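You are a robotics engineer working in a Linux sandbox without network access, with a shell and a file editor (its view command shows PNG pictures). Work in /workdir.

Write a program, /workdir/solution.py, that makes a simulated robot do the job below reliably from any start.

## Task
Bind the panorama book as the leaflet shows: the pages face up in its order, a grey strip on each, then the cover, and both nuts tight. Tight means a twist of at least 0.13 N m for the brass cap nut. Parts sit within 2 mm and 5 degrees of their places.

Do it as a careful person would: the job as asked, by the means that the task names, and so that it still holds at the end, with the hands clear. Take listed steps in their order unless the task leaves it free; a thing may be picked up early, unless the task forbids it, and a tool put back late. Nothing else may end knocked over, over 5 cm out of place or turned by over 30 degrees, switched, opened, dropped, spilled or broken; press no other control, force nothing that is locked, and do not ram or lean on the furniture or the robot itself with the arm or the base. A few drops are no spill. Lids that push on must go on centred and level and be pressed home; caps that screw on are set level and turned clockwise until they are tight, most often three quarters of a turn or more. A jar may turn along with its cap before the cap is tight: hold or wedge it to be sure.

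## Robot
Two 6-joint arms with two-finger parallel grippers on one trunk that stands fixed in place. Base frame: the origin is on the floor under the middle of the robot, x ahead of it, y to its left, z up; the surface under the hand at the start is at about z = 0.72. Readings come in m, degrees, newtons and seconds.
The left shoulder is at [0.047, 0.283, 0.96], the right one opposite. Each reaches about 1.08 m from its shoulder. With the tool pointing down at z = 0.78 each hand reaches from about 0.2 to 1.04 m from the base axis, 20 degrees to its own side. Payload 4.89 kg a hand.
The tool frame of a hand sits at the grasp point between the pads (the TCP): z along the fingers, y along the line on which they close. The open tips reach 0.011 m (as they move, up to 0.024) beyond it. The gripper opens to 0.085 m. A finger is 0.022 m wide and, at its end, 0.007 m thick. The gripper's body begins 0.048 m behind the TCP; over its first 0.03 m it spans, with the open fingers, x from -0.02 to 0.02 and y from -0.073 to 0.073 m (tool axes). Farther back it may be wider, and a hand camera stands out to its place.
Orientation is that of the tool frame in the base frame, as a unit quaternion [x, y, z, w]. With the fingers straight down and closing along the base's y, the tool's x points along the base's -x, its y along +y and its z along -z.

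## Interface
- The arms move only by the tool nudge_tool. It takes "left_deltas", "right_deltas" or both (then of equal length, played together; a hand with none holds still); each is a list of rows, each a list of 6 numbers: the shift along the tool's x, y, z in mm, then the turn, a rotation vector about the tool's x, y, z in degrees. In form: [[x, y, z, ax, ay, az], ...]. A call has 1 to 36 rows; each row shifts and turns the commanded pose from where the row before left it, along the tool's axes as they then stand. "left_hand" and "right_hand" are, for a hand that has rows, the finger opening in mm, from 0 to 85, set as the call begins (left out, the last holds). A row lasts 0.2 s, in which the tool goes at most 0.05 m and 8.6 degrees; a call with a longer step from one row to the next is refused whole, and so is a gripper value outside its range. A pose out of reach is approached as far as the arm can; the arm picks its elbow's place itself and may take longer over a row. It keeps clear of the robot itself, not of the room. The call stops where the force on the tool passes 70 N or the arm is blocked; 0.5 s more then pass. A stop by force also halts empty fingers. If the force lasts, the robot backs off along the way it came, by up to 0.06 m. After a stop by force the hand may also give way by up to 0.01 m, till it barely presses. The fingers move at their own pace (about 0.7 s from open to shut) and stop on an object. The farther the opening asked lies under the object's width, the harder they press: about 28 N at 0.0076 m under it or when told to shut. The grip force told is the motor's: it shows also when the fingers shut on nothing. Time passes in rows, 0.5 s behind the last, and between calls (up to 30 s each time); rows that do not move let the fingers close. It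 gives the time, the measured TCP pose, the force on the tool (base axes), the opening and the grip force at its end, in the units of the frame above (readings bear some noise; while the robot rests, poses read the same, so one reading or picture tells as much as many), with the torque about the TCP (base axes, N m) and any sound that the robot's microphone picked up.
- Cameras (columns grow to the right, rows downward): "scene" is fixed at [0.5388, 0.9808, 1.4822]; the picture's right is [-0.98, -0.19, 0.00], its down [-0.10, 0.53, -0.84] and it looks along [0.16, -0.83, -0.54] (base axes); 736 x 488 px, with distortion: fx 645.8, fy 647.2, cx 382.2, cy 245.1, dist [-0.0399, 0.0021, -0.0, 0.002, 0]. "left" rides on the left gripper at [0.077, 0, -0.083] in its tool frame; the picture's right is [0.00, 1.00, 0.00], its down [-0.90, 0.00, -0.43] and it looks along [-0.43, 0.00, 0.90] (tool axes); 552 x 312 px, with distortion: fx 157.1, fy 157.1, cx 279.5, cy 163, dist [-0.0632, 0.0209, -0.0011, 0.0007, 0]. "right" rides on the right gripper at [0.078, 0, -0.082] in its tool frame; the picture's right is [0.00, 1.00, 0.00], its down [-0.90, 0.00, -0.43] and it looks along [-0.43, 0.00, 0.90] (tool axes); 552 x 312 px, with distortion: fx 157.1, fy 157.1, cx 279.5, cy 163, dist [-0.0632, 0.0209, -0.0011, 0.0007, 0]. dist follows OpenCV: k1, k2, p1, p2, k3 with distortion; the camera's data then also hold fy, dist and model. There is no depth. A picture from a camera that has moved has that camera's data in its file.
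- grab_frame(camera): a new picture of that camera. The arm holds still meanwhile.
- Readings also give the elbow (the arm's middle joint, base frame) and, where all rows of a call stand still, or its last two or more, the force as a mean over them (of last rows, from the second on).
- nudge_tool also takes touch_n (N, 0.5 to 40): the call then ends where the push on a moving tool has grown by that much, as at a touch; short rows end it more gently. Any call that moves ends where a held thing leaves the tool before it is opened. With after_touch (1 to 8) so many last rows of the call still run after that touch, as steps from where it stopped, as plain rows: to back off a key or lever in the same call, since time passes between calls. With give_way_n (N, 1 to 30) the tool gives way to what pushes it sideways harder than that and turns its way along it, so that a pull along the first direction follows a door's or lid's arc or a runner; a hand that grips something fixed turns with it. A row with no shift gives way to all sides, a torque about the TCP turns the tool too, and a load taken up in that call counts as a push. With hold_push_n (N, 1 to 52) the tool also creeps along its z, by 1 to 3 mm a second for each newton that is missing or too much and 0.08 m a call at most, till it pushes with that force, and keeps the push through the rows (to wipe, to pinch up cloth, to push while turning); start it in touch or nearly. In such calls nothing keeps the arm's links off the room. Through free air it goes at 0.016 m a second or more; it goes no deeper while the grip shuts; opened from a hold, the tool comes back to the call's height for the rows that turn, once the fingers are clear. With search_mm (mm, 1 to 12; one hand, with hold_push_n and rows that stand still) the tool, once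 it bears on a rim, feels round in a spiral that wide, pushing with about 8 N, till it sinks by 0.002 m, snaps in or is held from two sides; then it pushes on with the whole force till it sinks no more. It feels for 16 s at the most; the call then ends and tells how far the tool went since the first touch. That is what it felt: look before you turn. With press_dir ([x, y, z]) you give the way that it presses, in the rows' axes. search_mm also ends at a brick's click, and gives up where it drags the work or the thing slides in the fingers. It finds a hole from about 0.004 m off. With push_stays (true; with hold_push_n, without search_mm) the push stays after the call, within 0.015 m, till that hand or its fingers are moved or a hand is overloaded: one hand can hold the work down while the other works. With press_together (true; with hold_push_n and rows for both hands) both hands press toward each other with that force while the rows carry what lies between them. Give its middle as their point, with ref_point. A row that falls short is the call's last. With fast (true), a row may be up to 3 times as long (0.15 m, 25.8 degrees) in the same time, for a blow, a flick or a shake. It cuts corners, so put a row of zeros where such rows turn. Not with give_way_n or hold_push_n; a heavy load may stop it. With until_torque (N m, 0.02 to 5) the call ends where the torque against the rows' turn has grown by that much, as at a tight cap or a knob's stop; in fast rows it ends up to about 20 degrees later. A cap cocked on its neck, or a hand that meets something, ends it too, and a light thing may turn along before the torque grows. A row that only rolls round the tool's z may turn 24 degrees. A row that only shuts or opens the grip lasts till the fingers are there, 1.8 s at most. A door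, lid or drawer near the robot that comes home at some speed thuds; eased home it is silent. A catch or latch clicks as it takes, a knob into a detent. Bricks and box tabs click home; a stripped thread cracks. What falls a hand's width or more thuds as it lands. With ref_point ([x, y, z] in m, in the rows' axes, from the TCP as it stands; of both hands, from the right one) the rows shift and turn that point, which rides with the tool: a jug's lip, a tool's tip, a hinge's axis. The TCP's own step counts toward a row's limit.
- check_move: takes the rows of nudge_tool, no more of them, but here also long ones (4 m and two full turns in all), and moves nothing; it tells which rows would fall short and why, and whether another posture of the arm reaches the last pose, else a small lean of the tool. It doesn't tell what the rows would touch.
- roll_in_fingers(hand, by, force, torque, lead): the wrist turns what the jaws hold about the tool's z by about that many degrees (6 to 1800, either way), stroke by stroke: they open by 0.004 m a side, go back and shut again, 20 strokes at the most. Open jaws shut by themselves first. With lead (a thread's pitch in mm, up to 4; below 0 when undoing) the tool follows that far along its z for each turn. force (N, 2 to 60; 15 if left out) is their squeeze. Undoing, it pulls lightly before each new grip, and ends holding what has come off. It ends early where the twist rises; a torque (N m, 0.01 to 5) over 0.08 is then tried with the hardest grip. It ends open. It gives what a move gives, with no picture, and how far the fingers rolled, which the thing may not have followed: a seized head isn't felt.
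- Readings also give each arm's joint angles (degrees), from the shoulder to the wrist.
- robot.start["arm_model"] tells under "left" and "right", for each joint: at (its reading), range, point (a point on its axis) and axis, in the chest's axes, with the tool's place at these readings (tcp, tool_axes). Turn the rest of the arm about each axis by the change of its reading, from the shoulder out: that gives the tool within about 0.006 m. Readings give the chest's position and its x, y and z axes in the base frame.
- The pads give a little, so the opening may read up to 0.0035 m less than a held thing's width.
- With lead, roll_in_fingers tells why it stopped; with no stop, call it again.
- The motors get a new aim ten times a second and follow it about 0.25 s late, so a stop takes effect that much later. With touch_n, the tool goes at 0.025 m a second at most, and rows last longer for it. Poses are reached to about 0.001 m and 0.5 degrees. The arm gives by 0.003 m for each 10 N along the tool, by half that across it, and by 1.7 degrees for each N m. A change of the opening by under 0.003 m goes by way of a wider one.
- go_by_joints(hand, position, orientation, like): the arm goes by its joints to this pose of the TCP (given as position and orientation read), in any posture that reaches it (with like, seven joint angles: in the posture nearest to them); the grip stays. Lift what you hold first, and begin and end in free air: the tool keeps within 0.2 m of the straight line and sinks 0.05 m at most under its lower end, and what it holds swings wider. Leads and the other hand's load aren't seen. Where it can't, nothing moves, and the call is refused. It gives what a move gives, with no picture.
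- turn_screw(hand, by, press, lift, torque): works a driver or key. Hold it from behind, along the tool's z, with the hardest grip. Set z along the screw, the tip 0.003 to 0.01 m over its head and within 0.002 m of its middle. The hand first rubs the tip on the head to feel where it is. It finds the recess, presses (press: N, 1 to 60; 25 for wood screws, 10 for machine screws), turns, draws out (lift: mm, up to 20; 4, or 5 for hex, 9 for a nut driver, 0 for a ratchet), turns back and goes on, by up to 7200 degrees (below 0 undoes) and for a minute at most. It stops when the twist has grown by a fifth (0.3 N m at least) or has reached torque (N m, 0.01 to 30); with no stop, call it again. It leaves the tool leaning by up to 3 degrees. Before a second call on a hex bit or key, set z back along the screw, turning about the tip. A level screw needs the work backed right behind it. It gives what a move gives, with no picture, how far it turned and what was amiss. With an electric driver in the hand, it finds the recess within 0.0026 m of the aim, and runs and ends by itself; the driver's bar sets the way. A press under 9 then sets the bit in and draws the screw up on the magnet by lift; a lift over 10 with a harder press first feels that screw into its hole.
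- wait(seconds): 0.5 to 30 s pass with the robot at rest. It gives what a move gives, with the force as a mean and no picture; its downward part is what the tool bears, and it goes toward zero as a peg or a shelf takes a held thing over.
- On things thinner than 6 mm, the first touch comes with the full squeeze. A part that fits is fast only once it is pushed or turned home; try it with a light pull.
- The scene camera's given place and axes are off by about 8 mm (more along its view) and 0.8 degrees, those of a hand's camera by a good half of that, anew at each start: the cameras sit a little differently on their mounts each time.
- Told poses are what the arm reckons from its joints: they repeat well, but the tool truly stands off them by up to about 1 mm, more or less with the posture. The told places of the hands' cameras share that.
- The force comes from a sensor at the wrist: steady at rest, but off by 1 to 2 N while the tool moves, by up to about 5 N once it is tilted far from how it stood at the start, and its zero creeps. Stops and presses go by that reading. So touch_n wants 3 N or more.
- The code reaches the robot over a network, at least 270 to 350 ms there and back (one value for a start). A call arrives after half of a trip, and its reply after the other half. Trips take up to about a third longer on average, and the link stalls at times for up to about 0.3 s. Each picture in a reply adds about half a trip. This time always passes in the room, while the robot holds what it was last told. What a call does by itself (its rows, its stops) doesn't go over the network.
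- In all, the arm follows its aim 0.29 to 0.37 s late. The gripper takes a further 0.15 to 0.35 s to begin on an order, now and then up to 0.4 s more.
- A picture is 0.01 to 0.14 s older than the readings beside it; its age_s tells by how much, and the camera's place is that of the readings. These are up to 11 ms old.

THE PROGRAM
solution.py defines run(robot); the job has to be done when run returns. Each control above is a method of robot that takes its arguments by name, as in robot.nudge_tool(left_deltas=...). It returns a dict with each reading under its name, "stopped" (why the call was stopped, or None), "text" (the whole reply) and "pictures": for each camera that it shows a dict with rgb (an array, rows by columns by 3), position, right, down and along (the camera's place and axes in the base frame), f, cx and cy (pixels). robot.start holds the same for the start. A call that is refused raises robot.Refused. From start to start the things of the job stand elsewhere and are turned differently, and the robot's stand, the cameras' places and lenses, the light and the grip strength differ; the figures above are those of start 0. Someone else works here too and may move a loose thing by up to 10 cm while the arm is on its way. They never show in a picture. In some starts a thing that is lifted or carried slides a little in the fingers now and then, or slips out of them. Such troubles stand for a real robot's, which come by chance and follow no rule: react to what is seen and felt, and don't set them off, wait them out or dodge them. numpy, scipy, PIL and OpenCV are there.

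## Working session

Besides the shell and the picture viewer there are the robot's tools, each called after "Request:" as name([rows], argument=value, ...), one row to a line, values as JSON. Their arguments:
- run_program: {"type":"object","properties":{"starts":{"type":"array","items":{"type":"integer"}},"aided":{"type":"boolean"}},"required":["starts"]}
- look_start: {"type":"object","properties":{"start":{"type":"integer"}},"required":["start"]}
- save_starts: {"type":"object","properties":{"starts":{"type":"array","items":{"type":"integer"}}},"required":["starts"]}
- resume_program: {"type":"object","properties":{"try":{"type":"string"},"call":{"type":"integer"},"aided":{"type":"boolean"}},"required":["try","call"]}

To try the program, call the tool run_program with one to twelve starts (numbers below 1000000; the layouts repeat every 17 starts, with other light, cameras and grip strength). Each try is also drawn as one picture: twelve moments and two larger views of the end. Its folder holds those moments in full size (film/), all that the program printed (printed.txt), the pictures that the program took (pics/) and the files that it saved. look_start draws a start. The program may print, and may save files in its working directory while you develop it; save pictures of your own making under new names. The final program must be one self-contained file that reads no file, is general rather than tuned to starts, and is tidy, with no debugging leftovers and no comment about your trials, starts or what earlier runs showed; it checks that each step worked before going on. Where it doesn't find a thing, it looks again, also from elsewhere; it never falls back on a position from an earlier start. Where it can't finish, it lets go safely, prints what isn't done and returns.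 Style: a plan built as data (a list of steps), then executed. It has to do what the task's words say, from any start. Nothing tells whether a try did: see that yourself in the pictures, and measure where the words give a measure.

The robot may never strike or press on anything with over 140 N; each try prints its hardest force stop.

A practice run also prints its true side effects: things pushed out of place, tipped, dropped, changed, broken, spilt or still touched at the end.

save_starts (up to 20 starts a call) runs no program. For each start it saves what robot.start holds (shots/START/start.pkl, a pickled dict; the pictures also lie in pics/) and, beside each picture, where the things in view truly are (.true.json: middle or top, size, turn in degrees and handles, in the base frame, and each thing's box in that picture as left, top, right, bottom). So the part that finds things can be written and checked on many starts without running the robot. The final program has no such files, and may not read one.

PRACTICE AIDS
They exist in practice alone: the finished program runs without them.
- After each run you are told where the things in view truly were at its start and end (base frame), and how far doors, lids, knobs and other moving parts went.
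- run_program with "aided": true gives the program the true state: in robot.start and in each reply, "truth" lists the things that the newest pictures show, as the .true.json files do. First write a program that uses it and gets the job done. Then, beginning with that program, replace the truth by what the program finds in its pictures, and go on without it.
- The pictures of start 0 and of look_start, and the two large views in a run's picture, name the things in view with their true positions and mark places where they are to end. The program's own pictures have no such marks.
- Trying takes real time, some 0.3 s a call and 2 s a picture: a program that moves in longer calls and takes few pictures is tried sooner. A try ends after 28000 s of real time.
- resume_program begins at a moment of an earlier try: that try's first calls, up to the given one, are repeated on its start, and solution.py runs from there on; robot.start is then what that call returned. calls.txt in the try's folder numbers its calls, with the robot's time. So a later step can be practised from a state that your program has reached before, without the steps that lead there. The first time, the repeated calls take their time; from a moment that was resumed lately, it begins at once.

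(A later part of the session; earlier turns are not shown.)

```bash
cd /workdir; sed -n 340,670p src/50_job.py
```

```text
        print("  press", fmt(inverse(tool) @ arm.measured()), arm.force.round(1))  # DEV
        if growth - (inverse(tool) @ arm.measured())[2, 3] > (2.5 if grasp.lands else 4):
            raise Trouble("the fingers came down on something")
        return arm.press(grasp.width - SQUEEZE)

    def draw_out(self, arm, strip):
        """Slides the held strip out of the bound page that it sticks in; the posts hold the page back."""
        page, relief = self.scene.holder(strip), self.relief(strip)
        loose = Relief([thing for thing in self.scene.things + list(self.scene.fixed.values()) if thing is not strip])
        fingers = gripper_points(arm.load.width)
        for length, angle in itertools.product(range(10, 160, 10), sorted(range(0, 360, 15), key=lambda a: abs(a % 180 - 90), reverse=True)):
            way = (strip.pose @ turn("z", angle))[:3, 0] * np.arange(0, length + 10, 2)[:, None]
            tools, places = ([shifted(start, shift) for shift in way] for start in (arm.aim, strip.pose))
            if overlap(Thing("strip", places[-5]), page) or not arm.reaches(tools[-1], 6):
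                continue
            if all(room.min() > min(room[0], 0) - 1 for room in (relief.room(tools, fingers, 1), loose.room(places, strip.shape.sole, 1))):
                stuck = arm.feel(tools[-1], slow=length, force=20)
                print("  draw", length, angle, stuck, (arm.measured() - tools[0])[:3, 3].round(1), arm.force.round(1), arm.opening)  # DEV
                if not stuck:
                    return
                break
        arm.load = None
        arm.grip(arm.opening + 6)
        raise Trouble("the strip does not come out of the page")

    def see_load(self, arm, view):
        """Measures how the part lies in the fingers."""
        load = arm.load
        if not arm.holds:
            raise Trouble(f"the {load.kind} part is not in the fingers")
        start = view.tool @ load.anchor
        play = load.shape.play > 0
        place = fit_edges(load.shape, start, [view], HELD_PLAY * play, (2.5, 2))
        slid = settle(Thing(load.kind, start), [view], SLID_PLAY * play).pose
        slid = fit_edges(load.shape, slid, [view], SLID_PLAY * play)
        met = [edges_met(load.shape, p, view) for p in (place, slid)]  # DEV
        print("    held", fmt(inverse(start) @ place), fmt(inverse(start) @ slid), "met %.0f %.0f" % tuple(met), "%.2f" % rate(Thing(load.kind, place), [view])[1])  # DEV
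        if load.kind == "nut":
            place = slid
        elif edges_met(load.shape, slid, view) > edges_met(load.shape, place, view) + 3:
            place, load.anchor = slid, inverse(view.tool) @ slid
        load.hold = inverse(view.tool) @ place

    def free_places(self, kind):
        """Level poses in which a part can lie by itself, each with a cost."""
        yaws = range(0, 360, 30)
        places = [(3.0, pose((x, y, TABLE)) @ turn("z", yaw)) for x, y, yaw in lattice(range(620, 921, 15), range(-390, 391, 15), yaws)]
        for rest, flip in itertools.product(self.scene.of_kind(*RESTS), (0, 180)):
            places += [(2.0, rest.pose @ pose((x, y, BOARD)) @ turn("z", flip + 90)) for x, y in lattice(range(-30, 31, 10), range(-40, 41, 20))]
            if kind != "nut":
                places += [(0.0, rest.pose @ pose((0, y, RAIL)) @ turn("z", flip)) for y in range(-75, 76, 10)]
        poses = np.array([place for _, place in places])
        points = np.vstack([SHAPES[kind].sole, finger_zone(kind)])
        free = (self.relief().room(poses, points, 5) > -0.5) & (np.abs(poses[:, 1, 3]) < 400)
        return [places[k] for k in np.flatnonzero(free)
                if self.scene.inside_table(apply(poses[k], SHAPES[kind].corners)[None]).min() > 8]

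    def put_down(self, arm, takers):
        """Lays the held part where it is easy to take again for one of these arms."""
        load, relief = arm.load, self.relief()
        roll = np.degrees(np.arctan2(load.hold[2, 1], -load.hold[2, 2]))
        tilt = turn("x", np.clip(roll, -25, 25) - roll)
        points = np.vstack([apply(load.hold, load.shape.corners), gripper_points(load.width + 10, load.width)])
        for _, place in sorted(self.free_places(load.kind), key=lambda pair: pair[0] + distance(pair[1], arm.aim) / 100):
            tool = shifted(place @ tilt, UP * -apply(tilt, load.shape.corners)[:, 2].min()) @ inverse(load.hold)
            raised = max(0.0, -relief.room(tool, points, 2))
            if (raised < 6 and arm.reaches(shifted(tool, UP * 20), 6) and arm.reaches(tool, 6)
                    and any(taker.posture(tool_pose(place[:3, 3] + UP * 25, 0))[0] > 25 for taker in takers)):
                break
        else:
            raise Trouble(f"there is no room to lay the {load.kind} part down")
        print("put down", load.kind, fmt(place), "roll %.0f raised %.1f" % (roll, raised))  # DEV
        self.travel(arm, shifted(tool, UP * (raised + 15)))
        if load.width > STRIP:
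            self.see_load(arm, arm.look())
        if arm.feel(shifted(arm.aim, -UP * 14.5), slow=10):
            arm.lift(1.5)
        self.let_go(arm, place)

    def let_go(self, arm, place):
        """Opens the fingers and lifts them off a part that is to come to lie in this pose."""
        thing = Thing(arm.load.kind, place, 0.7)
        self.scene.things.append(thing)
        width, arm.load = arm.load.width, None
        arm.grip(width + 9)
        arm.lift(30)
        return thing

    def recover(self):
        """Frees the hands after a mishap, and looks for a part that has fallen."""
        for arm in self.arms:
            if arm.aim[2, 3] < TABLE + 130:
                arm.follow(arm.path(arm.drawn_in(shifted(arm.aim, UP * 30)), step=6.0))
            if arm.holds:
                self.put_down(arm, self.arms)
            elif arm.load:
                thing = Thing(arm.load.kind, levelled(arm.aim @ arm.load.hold, TABLE))
                thing.pose = shifted(thing.pose, -UP * self.relief().room(thing.pose, thing.shape.sole, 0))
                arm.load = None
                self.scene.things.append(thing)
                self.inspect(arm, thing)


# ----------------------------------------------------------------------------------- binding

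HOVER = POST + 3
NUT_WIDTH = 2 * NUT_RADIUS
STROKE = 320.0
SEATED_TORQUE, HOME_TORQUE, PROOF_TORQUE = 0.08, 0.22, 0.15


def hole_places(kind):
    if kind == "nut":
        return np.zeros((1, 3))
    return lattice((-HOLE_X, HOLE_X), [0 if kind == "strip" else HOLE_Y], [0])


def seats(book, kind, height):
    """The poses in which a flat part fits on the posts, with its underside this far over the back cover."""
    if kind == "strip":
        return [book @ pose((0, HOLE_Y, height)) @ turn("z", flip) for flip in (0, 180)]
    return [book @ pose((0, 0, height))]


class Binder(Handler):
    """The steps of the plan."""

    def __init__(self, robot):
        super().__init__(robot)
        self.nuts = {}

    def way_in(self, arm, load, relief):
        """For a part held like this: its pose over the posts, and how far it can be lowered from there."""
        ways = []
        for seat in seats(self.books[arm.side], load.kind, HOVER) if arm.side in self.books else ():
            tool = seat @ inverse(load.hold)
            if tool[2, 2] < -0.6 and abs(tool[2, 1]) < 0.2 and arm.reaches(tool, 6):
                drop = min(relief.room(tool, gripper_points(load.width + 9, load.width), 2), HOVER - self.scene.level) - 0.7
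                if drop > max(8, HOVER - self.scene.level - 12) and arm.reaches(shifted(tool, -UP * drop), 6):
                    ways.append((-arm.posture(tool)[0], len(ways), seat, drop))
        return min(ways)[2:] if ways else None

    def thread(self, part):
        if any(self.bind(thing) for thing in self.scene.of_kind(part) if thing.score > 0.6):
            return
        arm = self.fetch(part, [arm for arm in self.arms if arm.side in self.books], self.way_in)
        seat = self.lower_on_posts(arm)
        thing = self.let_go(arm, seat)
        for _ in range(2):
            thing.closeups = self.look_from(arm, self.viewpoints(arm, thing.centre, yaw_and_lean(arm.aim)[0] + 90 * bool(thing.closeups)))
            seen = measure(Thing(part, seat), thing.closeups, 0)
            thing.pose, thing.score = seen.pose, seen.score
            if thing.score > 0.45 and self.bind(thing):
                self.scene.search_wedged(thing.closeups)
                return
        self.scene.review(thing, thing.closeups)
        raise Trouble(f"the {part} part does not lie on the posts")

    def lower_on_posts(self, arm):
        for _ in range(4):
            way = self.way_in(arm, arm.load, self.relief())
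            if not way:
                break
            hover, drop = way
            self.travel(arm, arm.drawn_in(shifted(hover, UP * 6) @ inverse(arm.load.hold)))
            self.home_in(arm, hover)
            touched = arm.feel(shifted(arm.aim, -UP * 8), slow=9)
            view = arm.look()
            self.see_load(arm, view)
            holes = hole_places(arm.load.kind)
            sunk = apply(view.tool @ arm.load.hold, holes) - apply(hover, holes)
            print("  down", touched, sunk.round(1).tolist(), arm.force.round(1))  # DEV
            if sunk[:, 2].max() < -5.5 and np.abs(sunk[:, :2]).max() < 2.5:
                touched = arm.feel(shifted(arm.aim, -UP * max(1.0, drop + sunk[:, 2].mean())), slow=10)
                print("  seated", touched, "%.1f" % drop, fmt(inverse(hover) @ arm.measured() @ arm.load.hold), arm.force.round(1))  # DEV
                return shifted(hover, UP * (self.scene.level - HOVER))
            arm.lift(6 - sunk[:, 2].min(), step=3.0)
        self.put_down(arm, self.arms)
        self.measure_book()
        raise Trouble("the holes did not take the posts")

    def bind(self, thing):
        """Counts a part as bound if close views show it lying in its place on the posts."""
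        holes = hole_places(thing.kind)
        for arm in self.arms:
            if arm.side in self.books and thing.seen_by(arm.camera):
                for seat in seats(self.books[arm.side], thing.kind, self.scene.level):
                    errors = np.abs(apply(thing.pose, holes) - apply(seat, holes)).max(0)
                    if errors[0] < 20: print("  seat", errors.round(1), "%.2f" % thing.score)  # DEV
                    if np.all(errors < (3.5, 3.5, 6)):
                        self.scene.things.remove(thing)
                        self.scene.stack.append(Thing(thing.kind, seat))
                        return True
        return False

    def over_post(self, arm, post, height):
        """The tool upright over a post, with its tips this far over the back cover and the wrist wound back."""
        tool = tool_pose(apply(self.books[arm.side], hole_places("cover")[post] + UP * (height + tip_reach(NUT_WIDTH))), 0)
        return tool @ turn("z", arm.posture(tool)[1] - STROKE / 2)

    def turners(self, post):
        """The arms that have reach and room to turn a nut on a post, the best first."""
        arms, relief = [], self.relief()
        for arm in (arm for arm in self.arms if arm.side in self.books):
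            tools = [self.over_post(arm, post, HOVER + 3) @ turn("z", angle) for angle in range(0, 360, 10)]
            if arm.reaches(self.over_post(arm, post, self.scene.level), 4) and relief.room(tools, gripper_points(NUT_WIDTH + 9), 2).min() > 0:
                arms.append((-arm.posture(tools[0])[0], len(arms), arm))
        if not arms:
            raise Trouble("the post is out of reach")
        return [arm for *_, arm in sorted(arms)]

    def screw(self, post):
        if post not in self.nuts:
            self.start_nut(post)
        for _ in range(9):
            arm = self.take_nut(post, NUT_WIDTH - SQUEEZE)
            if arm.roll(STROKE, 23, hold_push_n=3, until_torque=SEATED_TORQUE):
                break
            print("  stroke", (arm.measured() - self.over_post(arm, post, self.scene.level))[:3, 3].round(1), arm.force.round(1), arm.torque)  # DEV
        self.leave_nut(arm)

    def start_nut(self, post):
        """Sets a nut level on a post and gives it its first turn under a light push."""
        turners = self.turners(post)
        arm = self.fetch("nut", turners, lambda arm, load, relief: arm in turners and slope(load.hold) < 1.5)
        seat = (pose(apply(self.books[arm.side], hole_places("cover")[post] + UP * self.scene.level))
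                @ turn("z", heading(self.over_post(arm, post, 0) @ arm.load.hold)))
        hover = shifted(seat, UP * (HOVER - self.scene.level))
        self.travel(arm, arm.drawn_in(shifted(hover, UP * 6) @ inverse(arm.load.hold)))
        self.home_in(arm, hover)
        if distance(arm.load.hold, arm.load.anchor) > 2.2:
            raise Trouble("the nut has slid in the fingers")
        if not arm.feel(shifted(arm.aim, -UP * 9), slow=10):
            raise Trouble("the nut did not meet the post")
        print("  nut touch", (arm.measured() @ arm.load.hold - hover)[:3, 3].round(1), arm.force.round(1))  # DEV
        axis = pose((arm.aim @ arm.load.hold)[:3, 3])
        binds = arm.follow([axis @ turn("z", -angle) @ inverse(axis) @ arm.aim for angle in np.linspace(0, 300, 37)],
                           hold_push_n=4, until_torque=0.1)
        arm.aim = arm.measured()
        print("  nut start", binds, (arm.measured() @ arm.load.hold - hover)[:3, 3].round(1), arm.force.round(1))  # DEV
        if binds:
            arm.roll(arm.posture(arm.aim)[1] - STROKE / 2 - 6, 8)
            raise Trouble("the nut binds on the post")
        arm.load = None
        self.nuts[post] = Thing("nut", seat)
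        self.scene.stack.append(self.nuts[post])

    def take_nut(self, post, opening):
        """Takes a new grip on the nut on a post, with the wrist wound back. Returns the arm."""
        arm = min(self.turners(post), key=lambda arm: distance(arm.aim, self.nuts[post].pose) > 100)
        tool = self.over_post(arm, post, self.scene.level + 5)
        if distance(arm.aim, tool) > 12:
            self.travel(arm, arm.drawn_in(shifted(tool, UP * 22)), NUT_WIDTH + 9)
            self.home_in(arm, shifted(tool, UP * 18), 1.0)
            if arm.feel(shifted(arm.aim, -UP * 18), slow=12):
                raise Trouble("the fingers came down on the nut")
        else:
            arm.grip(NUT_WIDTH + 9)
            arm.roll(arm.posture(arm.aim)[1] - STROKE / 2, 23)
            arm.aim = arm.measured()
            arm.move(tool)
        arm.grip(opening)
        if abs(arm.opening - NUT_WIDTH) > 2:
            nut = self.nuts.pop(post)
            self.scene.stack.remove(nut)
            arm.load = Load("nut", NUT_WIDTH, inverse(tool) @ nut.pose, np.eye(4))
            self.inspect(arm, self.let_go(arm, nut.pose))
            raise Trouble("the nut has come off the post")
        return arm

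    def tighten(self, post):
        """Turns a nut home with the hardest grip, then checks with a new grip that it bears enough twist."""
        for _ in range(2):
            stop = self.take_nut(post, 0).roll(70, 4, until_torque=HOME_TORQUE)
            print("  home", stop)  # DEV
            if stop:
                break
        arm = self.take_nut(post, 0)
        stop = arm.roll(60, 2.5, until_torque=PROOF_TORQUE)
        print("  proof %.0f" % arm.posture(arm.measured())[1], arm.reading[arm.side + "_grip_force"], arm.torque, stop)  # DEV
        self.leave_nut(arm)
        if "torque" not in (stop or ""):
            raise Trouble("the nut does not get tight")

    def leave_nut(self, arm):
        arm.grip(NUT_WIDTH + 9)
        arm.lift(25)

    def withdraw(self):
        for arm in self.arms:
            self.park(arm)


ATTEMPTS = 8


def attempt(job, step):
    """Tries a step till it works. Returns the last trouble if it never does."""
    action, last = getattr(job, step["do"]), None
    for _ in range(ATTEMPTS):
        try:
            if last:
                job.recover()
            return action(**{name: value for name, value in step.items() if name != "do"})
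        except (Trouble, job.robot.Refused) as trouble:
            print("TROUBLE", trouble)  # DEV
            last = trouble
    return last


def execute(job, steps):
    for index, step in enumerate(steps):
        checkpoint(job, step)  # DEV
        trouble = attempt(job, step)
        if trouble:
            attempt(job, {"do": "recover"})
            attempt(job, {"do": "withdraw"})
            print(f"Stopped: {trouble}. Not done:", "; ".join(" ".join(map(str, left.values())) for left in steps[index:]))
            return
    print("The book is bound.")


def run(robot):
    execute(Binder(robot), PLAN)
```

```bash
cd /workdir; cat src/35_scene.py
```

```text
def measure_anew(guess, views):
    """As measure, but also trying what the guess is easily mistaken for."""
    def likelihood(candidate):
        return candidate.score - 0.002 * slope(candidate.pose) + 0.12 * (candidate.kind == "rest")

    thing = measure(guess, views)
    kind, rivals = thing.kind, []
    if kind in ("cover", "book") or (kind in PAGE_ORDER and thing.score < 0.6):
        rivals.append(Thing(kind, thing.pose @ turn("z", 180)))
    if kind in RESTS:
        rivals += [Thing(other, thing.pose @ pose((0, y, 0))) for other in RESTS for y in (-10, 10) if other != kind]
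    if thing.score < 0.75 and thing.shape.play[3]:
        level = levelled(thing.pose, thing.pose[2, 3] + 3)
        rivals += [Thing(kind, level @ turn("x", roll)) for roll in (-50, -22, 22, 50)]
        rivals += [Thing(kind, thing.pose @ pose((x, 0, 0))) for x in ((-30, -15, 0, 15, 30) if kind == "strip" else (0,))]
    return max([thing] + [measure(rival, views) for rival in rivals], key=likelihood)


class Chart:
    """What the views show, laid out on level planes over the table, one map for each colour."""

    CELL, MARGIN, BORDER = 2.0, 280.0, 115

    def __init__(self, views):
        places = np.array([view.pose[:2, 3] for view in views])
        self.views, self.planes = views, {}
        self.origin = places.min(0) - self.MARGIN
        self.size = np.ceil((np.ptp(places, axis=0) + 2 * self.MARGIN) / self.CELL).astype(int)
        self.cells = self.origin + self.CELL * lattice(*map(range, self.size)).reshape(*self.size, 2)
        self.open = np.ones(self.size, np.uint8)

    def pixels(self, points):
        return ((points[..., :2] - self.origin) / self.CELL)[..., ::-1]

    def plane(self, height):
        if height not in self.planes:
            maps, total = np.zeros((len(LAYER), *self.size), np.float32), np.zeros(self.size, np.float32)
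            for view in self.views:
                corner = ((view.pose[:2, 3] - self.MARGIN - self.origin) / self.CELL).astype(int)
                window = tuple(slice(c, c + int(2 * self.MARGIN / self.CELL)) for c in corner)
                cells = self.cells[window]
                pixels = view.project(np.dstack([cells, np.full(cells.shape[:2], height)])).astype(np.float32)
                slant = np.linalg.norm(cells - view.pose[:2, 3], axis=2) / (view.pose[2, 3] - height)
                weight = (sample(view.clear, pixels) * np.exp(-3 * slant ** 2)).astype(np.float32)
                total[window] += weight
                for layer, colour in zip(maps, np.split(view.layers, len(LAYER))):
                    layer[window] += weight * sample(colour, pixels)
            self.planes[height] = maps / (255 * (total + 1e-3))
        return self.planes[height] * self.open

    def patch(self, thing, margin):
        points = thing.shape.corners
        points = apply(thing.pose, points + margin * np.sign(points - points.mean(0)) * (1, 1, 0))
        return cv2.fillConvexPoly(np.zeros_like(self.open), cv2.convexHull(self.pixels(points).round().astype(np.int32)), 1)

    def close(self, thing):
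        """Takes the thing's patch out of the maps."""
        self.open &= 1 - self.patch(thing, 2)

    def table(self):
        """A map of as much of the table as the views show: how far inside its edge each cell lies."""
        ground = cv2.blur(self.plane(TABLE)[LAYER["ground"]], (3, 3)) > 0.6
        ground = cv2.morphologyEx(ground.astype(np.uint8), cv2.MORPH_OPEN, np.ones((9, 9), np.uint8))
        parts = cv2.findContours(cv2.dilate(ground, np.ones((41, 41), np.uint8)), cv2.RETR_EXTERNAL, cv2.CHAIN_APPROX_NONE)[0]
        ground &= cv2.fillPoly(np.zeros_like(ground), [max(parts, key=cv2.contourArea)], 1)
        top = cv2.fillConvexPoly(np.zeros_like(ground), cv2.convexHull(cv2.findNonZero(ground)), 1)
        return cv2.distanceTransform(top, cv2.DIST_L2, 3) * self.CELL

    def best_guess(self, kind, levels=None):
        """The level pose at which a kind of thing matches the maps best."""
        shape, best = SHAPES[kind], Thing(kind, np.eye(4))
        width = np.ptp(shape.points, axis=0)[:2].min()
        stride = 1 if kind in ("strip", "nut") else 3 if kind in RESTS else 2
        yaws = {"nut": (0,), "leaflet": range(-120, -59, 2)}.get(kind, range(0, 180 if shape.half_turn else 360, 4))
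        # A part that leans looks narrower, and the middle of a strip may be hidden.
        variants = [(0.7, 0)] * bool(shape.play[3]) + [(1, 0)] + [(1, -45), (1, 45)] * (kind == "strip")
        for level in levels or shape.levels:
            maps = self.plane(TABLE + min((0, 5, 13, 22, 33, 44, 55, 66), key=lambda z: abs(z - level - np.median(shape.spots[:, 2]))))
            around = cv2.blur(maps[shape.layer[0]], (int(width / self.CELL) + 3,) * 2)[::stride, ::stride]
            seeds = np.argwhere(around > min(0.6 * around.max(), 0.4)) * stride
            if around.max() < 0.06:
                continue
            maps = np.pad(maps, ((0, 0), (0, self.BORDER), (0, self.BORDER)))
            steps = np.array([maps.shape[2], 1])
            for yaw, (narrowing, slide) in itertools.product(yaws, variants):
                local = turn("z", yaw) @ pose((slide, 0, 0))
                offsets = (apply(local, shape.spots * (1, narrowing, 1))[:, :2] / self.CELL).round().astype(int)
                spots = offsets @ steps + shape.spot_layer * maps[0].size
                scores = maps.ravel()[(seeds @ steps)[:, None] + spots] @ np.float32(shape.spot_weight)
                if scores.max() > best.score:
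                    best = Thing(kind, pose(np.r_[self.cells[tuple(seeds[scores.argmax()])], TABLE + level]) @ local, scores.max())
        return best


def shared(thing, other):
    """Which spots of a thing's rim lie over or under the other thing."""
    points = apply(inverse(other.pose) @ thing.pose, thing.shape.spots[thing.shape.inside])[:, :2]
    box = other.shape.corners[:, :2]
    return np.all((points > box.min(0)) & (points < box.max(0)), 1)


def overlap(thing, other):
    return shared(thing, other).mean()


def hides(page, strip, views):
    """Whether the views show the page and not the strip where the two cross."""
    spots, rated = np.flatnonzero(shared(strip, page)), best_views(strip, views)
    return len(spots) > 2 and bool(rated) and np.quantile(spot_values(strip.shape, strip.pose[None], rated)[1][0, spots], 0.35) < 0.3


def lies_on(upper, lower):
    points = apply(inverse(upper.pose) @ lower.pose, lower.shape.face)
    below = np.all(np.abs(points[:, :2]) < upper.shape.corners[:, :2].max(0) - 0.5, 1)
    return below.sum() > 1 and upper.under != lower.kind and (lower.under == upper.kind or points[below, 2].mean() < 2.8)


def apart(thing, other):
    return np.linalg.norm(thing.centre - other.centre)


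# Kinds that are searched for together, how many of them at most, and the match that is enough.
SEARCH = (((*PAGE_ORDER, "cover"), 6, 0.5), (("strip",), 6, 0.25), (("nut",), 3, 0.4), (RESTS, 4, 0.35))
HIDING = {"book": (np.eye(4), (-HALF_LENGTH, HALF_LENGTH, -HALF_WIDTH, HALF_WIDTH, 0, POST + 4)),
          "leaflet": (turn("x", -25), (-225, 225, -5, 10, -5, 310))}


class Scene:
    """The things on the table, as last seen."""

    def __init__(self, views):
        self.things, self.fixed, self.stack = [], {}, []
        self.overview = Chart(views)
        self.table = self.overview.table()
        for kind in ("leaflet", "book"):
            shown = self.masked(views)
            chart, found = Chart(shown), []
            for _ in range(2):
                guess = chart.best_guess(kind)
                if guess.score > 0.3:
                    found.append(measure_anew(guess, shown))
                    chart.close(guess)
            if any(thing.score > 0.45 for thing in found):
                self.fixed[kind] = max(found, key=lambda thing: thing.score)

    @property
    def level(self):
        """How high the bound parts stand on the back cover."""
        return sum(RISE[thing.kind] for thing in self.stack)

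    def of_kind(self, *kinds):
        return [thing for thing in self.things if thing.kind in kinds]

    def lying_on(self, thing):
        return [other for other in self.of_kind(*RISE) if other is not thing and lies_on(other, thing)]

    def holder(self, thing):
        """The bound page that a thing is wedged in, if there is one."""
        return next((page for page in self.stack if page.kind == thing.under and overlap(thing, page)), None)

    def on_book(self):
        """The loose things that stick in the bound pages or lie on them."""
        top = Thing("cover", shifted(self.fixed["book"].pose, UP * (self.level - COVER)))
        return [thing for thing in self.things if self.holder(thing)] or self.lying_on(top)

    def inside_table(self, points):
        return sample(self.table, self.overview.pixels(points))

    def masked(self, views, subject=None):
        """The views, less what lies off the table, the leaflet and, unless the subject lies on it, the book."""
        masked = []
        for view in views:
            rays = view.camera.rays @ view.pose[:3, :3].T
            ground = view.pose[:3, 3] + rays * (view.pose[2, 3] - TABLE) / np.maximum(-rays[..., 2:], 1e-3)
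            hidden = self.inside_table(ground) < 3
            for kind, thing in self.fixed.items():
                if not (kind == "book" and subject and overlap(subject, thing)):
                    hidden |= view.shows(thing.pose @ HIDING[kind][0], HIDING[kind][1])
            masked.append(view.without(hidden))
        return masked

    def update(self, views):
        """Checks the known things against the views and adds what else they show."""
        whole, views = views, self.masked(views)
        chart, things = Chart(views), []
        for kinds, count, enough in SEARCH:
            sure, doubtful, unseen = [], [], []
            for thing in (thing for thing in self.things if thing.kind in kinds):
                shown, score = rate(thing, views)
                if shown < 0.6:
                    unseen.append(thing)
                elif score > (0.7 * thing.score if thing.kind in RESTS else 0.68):
                    sure.append(thing)
                elif score > 0.6 * enough:
                    doubtful.append(measure(thing, views, 0.5))
            for thing in sure + unseen:
                chart.close(thing)
            known = sure + unseen + [thing for thing in things if thing.kind == "yellow" and "nut" in kinds]
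            sure += self.search(chart, kinds, count - len(sure), enough, known, [thing.kind for thing in sure + self.stack])
            for thing in [thing for thing in doubtful if thing.score > 0.8 * enough] + unseen:
                if not any(overlap(thing, other) > 0.5 if kinds[0] not in PAGE_ORDER else other.kind == thing.kind for other in sure):
                    sure.append(thing)
                    chart.close(thing)
            things += sure
        self.things = things
        for strip in self.of_kind("strip"):
            if rate(strip, views)[0] > 0.6 and not self.holder(strip):
                strip.under = next((page.kind for page in self.of_kind(*PAGE_ORDER, "cover") if hides(page, strip, views)), None)
        self.search_wedged(whole)

    def review(self, thing, views):
        """Takes in close views of a thing and of what lies round it."""
        if overlap(thing, self.fixed["book"]):
            self.things.remove(thing)
            self.search_book(thing, self.masked(views, thing))
        self.update(views)
        found = min(self.of_kind(thing.kind), key=lambda other: apart(other, thing), default=None)
        if found and apart(found, thing) < 50:
            seen = found if self.holder(found) else measure_anew(found, self.masked(views, found))
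            found.pose, found.score, found.closeups = seen.pose, seen.score, views
            if found.score < 0.2:
                self.things.remove(found)

    def search_book(self, guess, views):
        """Looks for a part that should lie on the book or half on it."""
        known = [thing for thing in self.things + self.stack[-1:] if thing.kind == guess.kind]
        seen = measure_anew(guess, views)
        if seen.score < 0.6:
            chart = Chart(views)
            for thing in known:
                chart.close(thing)
            guess = chart.best_guess(guess.kind, (BED + self.level, BED + (self.level + POST) / 2, BED + POST))
            if guess.score > 0.15:
                seen = max(seen, measure_anew(guess, views), key=lambda thing: thing.score)
        if seen.score > 0.35 and all(apart(seen, thing) > 6 for thing in known):
            self.things.append(seen)

    def search_wedged(self, views):
        """Looks for a strip that sticks in a bound page, having come along with it."""
        chart, found = Chart(self.masked(views, self.fixed["book"])), []
        for page in (page for page in self.stack if page.kind in PAGE_ORDER):
            chart.open = chart.patch(page, 70) - chart.patch(page, 3)
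            for _ in range(3):
                guess = chart.best_guess("strip", (page.pose[2, 3] + 1 - TABLE,))
                if guess.score < 0.12:
                    break
                chart.close(guess)
                strip = measure(guess, chart.views, freedom=SLIDING)
                print("   wedged?", page.kind, "%.2f %.2f %.2f" % (guess.score, strip.score, overlap(strip, page)), strip.centre.round(), hides(page, strip, chart.views))  # DEV
                if strip.score > 0.2 and overlap(strip, page) < 0.8 and hides(page, strip, chart.views):
                    found.append(replace(strip, under=page.kind))
        if found:
            strip = max(found, key=lambda strip: strip.score)
            self.things = [thing for thing in self.things if thing.kind != "strip" or overlap(thing, strip) < 0.3] + [strip]

    def search(self, chart, kinds, count, enough, known, settled):
        """Up to `count` more things of these kinds, the best matches first."""
        single = kinds[0] in PAGE_ORDER
        guesses = {kind: chart.best_guess(kind) for kind in kinds if not (single and kind in settled)}
        found = []
        for _ in range(count + 3):
            guess = max(guesses.values(), key=lambda thing: thing.score, default=None)
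            if guess is None or guess.score < 0.15 or len(found) >= count:
                break
            thing = measure_anew(guess, chart.views)
            if thing.score > enough and all(overlap(thing, other) < (0.1 if thing.kind == "nut" else 0.6) for other in known + found):
                found.append(thing)
                chart.close(thing)
                if single:
                    del guesses[thing.kind]
            elif single:
                del guesses[guess.kind]
                continue
            else:
                chart.close(guess)
            guesses = {kind: chart.best_guess(kind) if overlap(old, guess) > 0.1 or not single else old
                       for kind, old in guesses.items()}
        return found
```

```bash
cd /workdir; cat src/30_shapes.py; cat dev/e6_base.py; cat dev/e6.py | tail -60
```

```text
# ------------------------------------------------------------------------------------ shapes
# A part's frame lies in the middle of its underside: x along its length, y toward its holes.

HALF_LENGTH, HALF_WIDTH = 70.0, 28.0
HOLE_X, HOLE_Y, HOLE_RADIUS = 45.0, 20.0, 3.25
PAGE, HINGE, STRIP, COVER, NUT = 5.5, 2.0, 3.5, 4.0, 11.5
NUT_RADIUS, POST_RADIUS, POST = 9.0, 2.5, 39.0
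BED = 20.0
BOARD, RAIL = 8.0, 17.0
RESTS = ("rest", "short rest")
RISE = {"strip": STRIP, "cover": COVER, "nut": 0.0, **dict.fromkeys(PAGE_ORDER, HINGE)}
SLIDING = np.array([1, 1, 0, 0, 0, 1])
OPPONENTS = np.array([(1, -1, 0), (0, -1, 1), (0.13, 0.13, 0.13)]).T


def line(colour, start, end, z, drop=0.0, rim=True, spacing=7.0):
    """Edge points, with the named colour to the left of the way from start to end.

    A row holds: point, direction, outward normal, height of the side that shares its colour, radius (of an
    upright rod), colour layer, and whether the colour ends there.
    """
    start, end = np.r_[start, z][:3], np.r_[end, z][:3]
    count = max(5, round(np.linalg.norm(end - start) / spacing))
    along = unit(end - start)
    return [np.r_[start + (end - start) * (k + 0.5) / count, along, unit(np.cross(along, UP)), drop, 0, LAYER[colour], rim]
            for k in range(count)]


def chain(colour, points, z, drop=0.0, **options):
    return [row for a, b in zip(points, points[1:]) for row in line(colour, a, b, z, drop, **options)]


def frame(colour, x, y0, y1, z, drop=0.0, **options):
    return chain(colour, [(-x, y0), (x, y0), (x, y1), (-x, y1), (-x, y0)], z, drop, **options)


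def circle(colour, centre, radius, z, drop=0.0, count=8, rim=True):
    """Edge points round a disc, or round a hole if the radius is negative."""
    angles = np.arange(count) * 2 * np.pi / count
    return [np.r_[np.r_[centre, z] + radius * out, np.cross(UP, out), out, drop, 0, LAYER[colour], rim]
            for out in np.c_[np.cos(angles), np.sin(angles), 0 * angles]]


def holes(colour, y, z):
    return [row for x in (-HOLE_X, HOLE_X) for row in circle(colour, (x, y), -HOLE_RADIUS, z, rim=False)]


def posts(level=0.0):
    sides = [np.r_[x, HOLE_Y, z, UP, 0, 0, 0, 0, side * POST_RADIUS, LAYER["brass"], 0]
             for x in (-HOLE_X, HOLE_X) for side in (-1, 1) for z in np.linspace(level + 4, POST - 1, 14)]
    return sides + [row for x in (-HOLE_X, HOLE_X) for row in circle("brass", (x, HOLE_Y), POST_RADIUS, POST, rim=False)]


class Shape:
    """What is known of a kind of thing: its solids, its edges and how it may lie."""

    def __init__(self, solids, edges, levels, play, marks=(), insets=(2.5,), ground="ground", half_turn=False):
        self.solids, self.levels, self.half_turn = solids, levels, half_turn
        self.play = np.r_[play[:3], np.radians(play[3:])]
        self.set_edges(edges)
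        points, outward, layer = self.points[self.rim], self.outward[self.rim], self.layer[self.rim]
        inside = np.vstack([points - inset * outward for inset in insets])
        outside = np.vstack([points + (inset + 2) * outward for inset in insets])
        layer = np.tile(layer, len(insets))
        spots = [(inside, layer, 1.0), (inside, LAYER[ground], -0.7), (outside, layer, -0.6)]
        spots += [(np.linspace(a, b, 8), LAYER[colour], weight) for colour, a, b, weight in marks]
        self.spots = np.vstack([p for p, _, _ in spots])
        self.spot_layer = np.hstack([np.broadcast_to(k, len(p)) for p, k, _ in spots])
        self.spot_weight = np.hstack([np.full(len(p), w) for p, _, w in spots]) / len(inside)
        self.inside = slice(len(inside))
        self.corners = np.vstack([corners(box) for box in solids])
        self.top = self.corners[:, 2].max()

    def set_edges(self, edges):
        rows = np.array(edges)
        self.points, self.along, self.outward = rows[:, 0:3], rows[:, 3:6], rows[:, 6:9]
        self.drop, self.radius, self.layer, self.rim = rows[:, 9], rows[:, 10], rows[:, 11].astype(int), rows[:, 12] > 0

    @cached_property
    def face(self):
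        """Points all over the top."""
        return np.vstack([lattice(*(np.linspace(a + 1, b - 1, int(b - a) // 4 + 1) for a, b in (box[0:2], box[2:4])), [box[5]])
                          for box in self.solids])

    @property
    def sole(self):
        return self.face * (1, 1, 0)

    def outline(self, place, view):
        """The edge points that make the shape's outline in a view, and their outward normals."""
        sight = apply(inverse(place), view.pose[:3, 3]) - self.points
        outward = self.outward + np.sign(self.radius)[:, None] * unit(np.cross(sight, UP))
        lit = self.rim & (self.outward @ place[2, :3] > 0.35)
        lowered = np.where(lit, self.points[:, 2], self.drop) * (np.sum(sight * self.outward, 1) > 0)
        return self.points + np.abs(self.radius)[:, None] * outward - lowered[:, None] * UP, outward


LOOSE = dict(levels=(1, 9, 18), play=(4, 4, 5, 12, 5, 4))
X, Y = HALF_LENGTH, HALF_WIDTH


def page_shape(colour):
    edges = (frame(colour, X, -Y, 10, PAGE, PAGE / 2) + holes("white", HOLE_Y, HINGE)
             + chain("white", [(X, 10), (X, Y), (-X, Y), (-X, 10)], HINGE)
             + frame(colour, 62, -23, 5, PAGE, rim=False, spacing=12))
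    return Shape([(-X, X, -Y, 10, 0, PAGE), (-X, X, 10, Y, 0, HINGE)], edges, **LOOSE)


def rest_shape(half):
    return Shape([(-75, 75, -half, half, 0, BOARD)] + [(x - 4, x + 4, -half, half, BOARD, RAIL) for x in (-56, 56)],
                 frame("wood", 75, -half, half, BOARD, BOARD, spacing=12), (0,), (4, 4, 0, 0, 0, 3),
                 [(colour, (x, -half + 22, BOARD), (x, half - 22, BOARD), weight)
                  for x in (-45, -15, 15, 45) for colour, weight in (("wood", 1.5), ("table", -1.5))],
                 insets=(3, 10), ground="table", half_turn=True)


SHAPES = {colour: page_shape(colour) for colour in PAGE_ORDER}
SHAPES["strip"] = Shape([(-X, X, -8, 8, 0, STRIP)], frame("grey", X, -8, 8, STRIP, spacing=5.5) + holes("grey", 0, STRIP),
                        marks=[("grey", (x, -0.5, STRIP), (x, 0.5, STRIP), -0.2) for x in (-HOLE_X, HOLE_X)], half_turn=True, **LOOSE)
SHAPES["cover"] = Shape([(-X, X, -Y, Y, 0, COVER)], frame("leather", X, -Y, Y, COVER, COVER) + holes("leather", HOLE_Y, COVER),
                        marks=[("leather", (-40, y, COVER), (40, y, COVER), np.sign(y)) for y in (-11, -7, 9, 13)], **LOOSE)
SHAPES["nut"] = Shape([(-NUT_RADIUS, NUT_RADIUS, -NUT_RADIUS, NUT_RADIUS, 0, NUT)],
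                      circle("brass", (0, 0), NUT_RADIUS - 0.7, NUT, count=24), (0, 8), (3, 3, 0, 0, 0, 0), insets=(3,))
SHAPES["book"] = Shape([(-X - 11, X + 11, -35, 35, -BED, 0), (-X - 11, -X, -35, 35, 0, 10), (X, X + 11, -35, 35, 0, 10)]
                       + [(x - 2.5, x + 2.5, HOLE_Y - 2.5, HOLE_Y + 2.5, 0, POST) for x in (-HOLE_X, HOLE_X)],
                       frame("leather", X, -Y, Y, 0, COVER / 2) + posts(), (BED,), (3, 3, 1, 0, 0, 3),
                       [("wood", (x, -25, 6), (x, 25, 6), 1) for x in (-76, 76)]
                       + [("brass", (x, HOLE_Y, POST - 9), (x, HOLE_Y, POST - 1), 3) for x in (-HOLE_X, HOLE_X)], ground="table")
SHAPES["rest"] = rest_shape(125)
SHAPES["short rest"] = rest_shape(115)
SHAPES["leaflet"] = Shape([(-215, 215, z * 0.47 - 4, 190, 0, z + 15) for z in range(0, 260, 15)], line("white", (-210, 0), (210, 0), 0, spacing=12), (0,), (8, 4, 0, 0, 0, 2), insets=(4,))


@dataclass(eq=False)
class Thing:
    """A thing on the table. `under` names the part that hides some of it."""
    kind: str
    pose: np.ndarray
    score: float = 0.0
    closeups: tuple = ()
    under: str = None

    @property
    def shape(self):
        return SHAPES[self.kind]

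    @property
    def centre(self):
        return apply(self.pose, (0, 0, self.shape.top / 2))

    def seen_by(self, camera):
        return any(view.camera is camera for view in self.closeups)


# ------------------------------------------------------------------------- finding the things

def best_views(thing, views, count=4):
    """The views that show most of a thing, from nearest by, each with a weight."""
    points = apply(thing.pose, thing.shape.points)
    rated = []
    for view in views:
        shown = sample(view.clear, view.project(points)[None]).mean()
        sight = view.pose[:3, 3] - points.mean(0)
        if shown > 0.3 and np.hypot(*sight[:2]) < 60 + 1.3 * sight[2]:
            rated.append((shown * sight[2] / np.linalg.norm(sight) ** 2, view))
    return sorted(rated, key=lambda pair: -pair[0])[:count]


def spot_values(shape, places, rated):
    """For each of several poses and each spot of the shape: how well it is seen, and in its colour."""
    points = np.einsum("pij,nj->pni", places[:, :3, :3], shape.spots) + places[:, None, :3, 3]
    seen = coloured = 0.0
    for weight, view in rated:
        pixels = view.project(points)
        shown = weight * sample(view.clear, pixels)
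        seen, coloured = seen + shown, coloured + shown * view.colour_at(pixels, shape.spot_layer)
    return seen / rated[0][0], coloured / (seen + 0.02 * rated[0][0])


def rate(thing, views):
    """How much of the thing the views can show, and how well that matches (1 at best)."""
    rated = best_views(thing, views)
    if not rated:
        return 0.0, 0.0
    shape = thing.shape
    seen, values = (row[0] for row in spot_values(shape, thing.pose[None], rated))
    shown = np.mean(seen[shape.inside] > 0.3)
    return shown, values @ shape.spot_weight / max(shown, 0.5)


def settle(thing, views, play, rounds=10):
    """Moves a thing to where its colours match best, by random search."""
    rated, shape = best_views(thing, views), thing.shape
    if not rated:
        return thing
    chance = np.random.default_rng(0)
    mean = np.zeros(6)
    for _ in range(rounds):
        trials = mean + play * np.r_[np.zeros((1, 6)), chance.normal(size=(59, 6))]
        places = np.tile(np.eye(4), (len(trials), 1, 1))
        places[:, :3, :3], places[:, :3, 3] = Rotation.from_rotvec(trials[:, 3:]).as_matrix(), trials[:, :3]
        places = thing.pose @ places
        lowest = (places[:, 2, :3] @ shape.corners.T).min(1) + places[:, 2, 3]
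        scores = spot_values(shape, places, rated)[1] @ shape.spot_weight - 0.03 * np.maximum(0, TABLE - 1 - lowest)
        elite = trials[np.argsort(-scores)[:10]]
        play = 0.45 * play + 0.55 * np.sqrt(np.mean((elite - (mean + elite.mean(0)) / 2) ** 2, 0))
        mean = elite.mean(0)
    return Thing(thing.kind, thing.pose @ twist(mean))


def find_edges(shape, place, view, reach):
    """Points of the shape's outline, where the picture shows them, their normals and weights."""
    points, outward = shape.outline(place, view)
    places, normals = edge_normals(lambda p: view.project(apply(place, p)), points, shape.along, outward)
    steps = np.arange(-reach - 2, reach + 2.01, 0.5)
    pixels = places[:, None] + steps[:, None] * normals[:, None]
    shades = sample(view.rgb, pixels, cv2.INTER_CUBIC)
    shades /= shades.mean(1, keepdims=True) + 4
    change = np.linalg.norm((shades[:, 6:-2] - shades[:, 2:-6]) @ OPPONENTS, axis=2)
    colour = view.colour_at(pixels, shape.layer[:, None])
    ending = np.where(shape.rim[:, None], np.maximum(colour[:, :-8] - colour[:, 8:], 0), 0.7)
    nearness = np.exp(-0.5 * (steps[4:-4] / reach) ** 2)
    best = (np.sqrt(change) * ending * nearness).argmax(1)
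    rows = np.arange(len(best))
    found = peak(change * (np.abs(np.arange(change.shape[1]) - best[:, None]) <= 2))
    weights = ending[rows, best] * np.minimum(change[rows, best] / 0.12, 1) * (np.abs(steps[4] + 0.5 * found) < reach - 0.4)
    places = places + (steps[4] + 0.5 * found)[:, None] * normals
    weights *= sample(view.clear, places[None])[0] > 0.99
    keep = weights > 0.2
    return points[keep], places[keep], normals[keep], weights[keep]


def fit_edges(shape, place, views, play=None, reaches=(4, 2.5, 2)):
    """The pose, near the given one, at which the shape's edges lie on those in the pictures."""
    play = shape.play if play is None else play
    state = np.zeros(6)
    for reach in reaches:
        found = [(view, *find_edges(shape, place @ twist(state * play), view, reach)) for view in views]

        def misfit(x):
            moved = place @ twist(x * play)
            gaps = [weights * tamed(np.sum((view.project(apply(moved, points)) - places) * normals, 1) / (0.25 * reach))
                    for view, points, places, normals, weights in found]
            return np.hstack([gap * np.sqrt(25 / max(len(gap), 25)) for gap in gaps] + [x / 2])

        state = least_squares(misfit, state, max_nfev=12).x
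    return place @ twist(state * play)


def edges_met(shape, place, view):
    """How many of the shape's edge points lie right on an edge in the picture."""
    points, places, normals, weights = find_edges(shape, place, view, 2)
    return weights @ np.exp(-(np.sum((view.project(apply(place, points)) - places) * normals, 1) / 0.6) ** 2)


def measure(thing, views, spread=1.0, freedom=1):
    """The thing as the views show it, searched for round the given pose."""
    shape = thing.shape
    if spread:
        thing = settle(thing, views, shape.play * freedom * spread)
    chosen = [view for _, view in best_views(thing, views)]
    place = fit_edges(shape, thing.pose, chosen, shape.play * freedom)
    if shape.play[3] and apply(place, shape.corners * (1, 1, 0))[:, 2].max() < TABLE + 4:
        place = fit_edges(shape, levelled(place, TABLE), chosen, shape.play * SLIDING)
    thing = Thing(thing.kind, place)
    thing.score = rate(thing, views)[1]
    return thing

def rel(job):
    T=job.robot.grab_frame(camera="scene").get("truth") or []
    return [(t["name"][:5],[round(c*1000) for c in t["centre"]],t["yaw"],t["tilt"]) for t in T if t["name"].startswith(("green","back")) or ("spacer" in t["name"] and t["centre"][2]>0.7525)]
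def run(robot):
    job=restore(robot,CK); R,Lf=job.arms
    job.scene.search_wedged(job.look_from(R,job.viewpoints(R,job.scene.stack[-1].centre,yaw_and_lean(R.aim)[0])))
    strip=job.scene.on_book()[0]; page=job.scene.stack[-1]
    G=[g for g in grasps(strip,job.relief(strip)) if g.tool[1,3]<-100 and R.reaches(g.tool,6) and g.tool[1,0]<0]
    g=min(G,key=lambda g:g.cost); print(g.cost,fmt(inverse(strip.pose)@g.tool@FINGERS_DOWN),g.opening,g.lands)
    job.travel(R,g.tool@pose((0,0,-25)),g.opening); job.home_in(R,g.tool@pose((0,0,-18)),0.5); job.close_on(R,g,g.tool); R.grip(0)
    print('grip',R.opening,R.reading['right_grip_force'])
    pt=apply(page.pose,(-35,-5,PAGE)); tool=tool_pose(pt,-90,np.radians(25)*np.array([-1.0,0]))@pose((0,0,-24-4))
    print(fmt(tool),tool[:3,2],tool[:3,0],Lf.reaches(tool))
    Lf.move(shifted(tool,(0,150,90)),shifted(tool,UP*20),opening=0)
    print('feel',Lf.feel(shifted(tool,-UP*10),slow=14),fmt(Lf.measured()))
    Lf.follow([Lf.aim]*6,hold_push_n=25,push_stays=True,press_dir=(Lf.aim[:3,:3].T@-UP).tolist()); print('press',Lf.force,fmt(Lf.measured()))
    print(rel(job))
    checkpoint(job,PLAN[CK["index"]])
    d=strip.pose[:3,0]*np.sign(strip.pose[:3,0]@(g.tool-strip.pose)[:3,3]); p0=R.measured(); a0=R.aim
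    def go(target,tag,n=2):
        path=R.path(target,step=3.0)+[target]*n
        st=[untwist(inverse(a)@b) for a,b in zip(path,path[1:])]
        R.reading=robot.nudge_tool(right_deltas=[np.r_[x[:3],np.degrees(x[3:])].round(4).tolist() for x in st]); R.aim=target
        print(tag,R.reading['stopped'],(R.measured()-p0)[:3,3].round(1),np.degrees(untwist(R.measured()@inverse(p0))[3:]).round(1),R.force,R.reading['right_ft_torque'],R.reading['left_wrist_force'],'%.1f'%R.opening)
        if R.reading['stopped']: raise SystemExit
    EXPERIMENT

def rel(job):
    T=job.robot.grab_frame(camera="scene").get("truth") or []
    return [(t["name"][:5],[round(c*1000) for c in t["centre"]],t["yaw"],t["tilt"]) for t in T if t["name"].startswith(("green","back")) or ("spacer" in t["name"] and t["centre"][2]>0.7525)]
def run(robot):
    job=restore(robot,CK); R,Lf=job.arms
    job.scene.search_wedged(job.look_from(R,job.viewpoints(R,job.scene.stack[-1].centre,yaw_and_lean(R.aim)[0])))
    strip=job.scene.on_book()[0]; page=job.scene.stack[-1]
    G=[g for g in grasps(strip,job.relief(strip)) if g.tool[1,3]<-100 and R.reaches(g.tool,6) and g.tool[1,0]<0]
    g=min(G,key=lambda g:g.cost); print(g.cost,fmt(inverse(strip.pose)@g.tool@FINGERS_DOWN),g.opening,g.lands)
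    job.travel(R,g.tool@pose((0,0,-25)),g.opening); job.home_in(R,g.tool@pose((0,0,-18)),0.5); job.close_on(R,g,g.tool); R.grip(0)
    print('grip',R.opening,R.reading['right_grip_force'])
    pt=apply(page.pose,(-35,-5,PAGE)); tool=tool_pose(pt,-90,np.radians(25)*np.array([-1.0,0]))@pose((0,0,-24-4))
    print(fmt(tool),tool[:3,2],tool[:3,0],Lf.reaches(tool))
    Lf.move(shifted(tool,(0,150,90)),shifted(tool,UP*20),opening=0)
    print('feel',Lf.feel(shifted(tool,-UP*10),slow=14),fmt(Lf.measured()))
    Lf.follow([Lf.aim]*6,hold_push_n=35,push_stays=True,press_dir=(Lf.aim[:3,:3].T@-UP).tolist()); print('press',Lf.force,fmt(Lf.measured()))
    print(rel(job))
    checkpoint(job,PLAN[CK["index"]])
    d=strip.pose[:3,0]*np.sign(strip.pose[:3,0]@(g.tool-strip.pose)[:3,3]); p0=R.measured(); a0=R.aim
    def go(target,tag,n=2):
        path=R.path(target,step=3.0)+[target]*n
        st=[untwist(inverse(a)@b) for a,b in zip(path,path[1:])]
        R.reading=robot.nudge_tool(right_deltas=[np.r_[x[:3],np.degrees(x[3:])].round(4).tolist() for x in st]); R.aim=target
        print(tag,R.reading['stopped'],(R.measured()-p0)[:3,3].round(1),np.degrees(untwist(R.measured()@inverse(p0))[3:]).round(1),R.force,R.reading['right_ft_torque'],R.reading['left_wrist_force'],'%.1f'%R.opening)
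        if R.reading['stopped']: raise SystemExit
    side=np.cross(UP,d); side*=-np.sign(side[1])
    def rest(n):
        for _ in range(n):
            R.reading=robot.wait(seconds=30); print('  wait',(R.measured()-p0)[:3,3].round(1),R.force,R.reading['left_wrist_force'],rel(job)[:2])
    go(shifted(a0,d*9),'pull',3); rest(3)
    go(a0,'back',3)
    go(shifted(a0,side*16),'side',3); rest(4)
```

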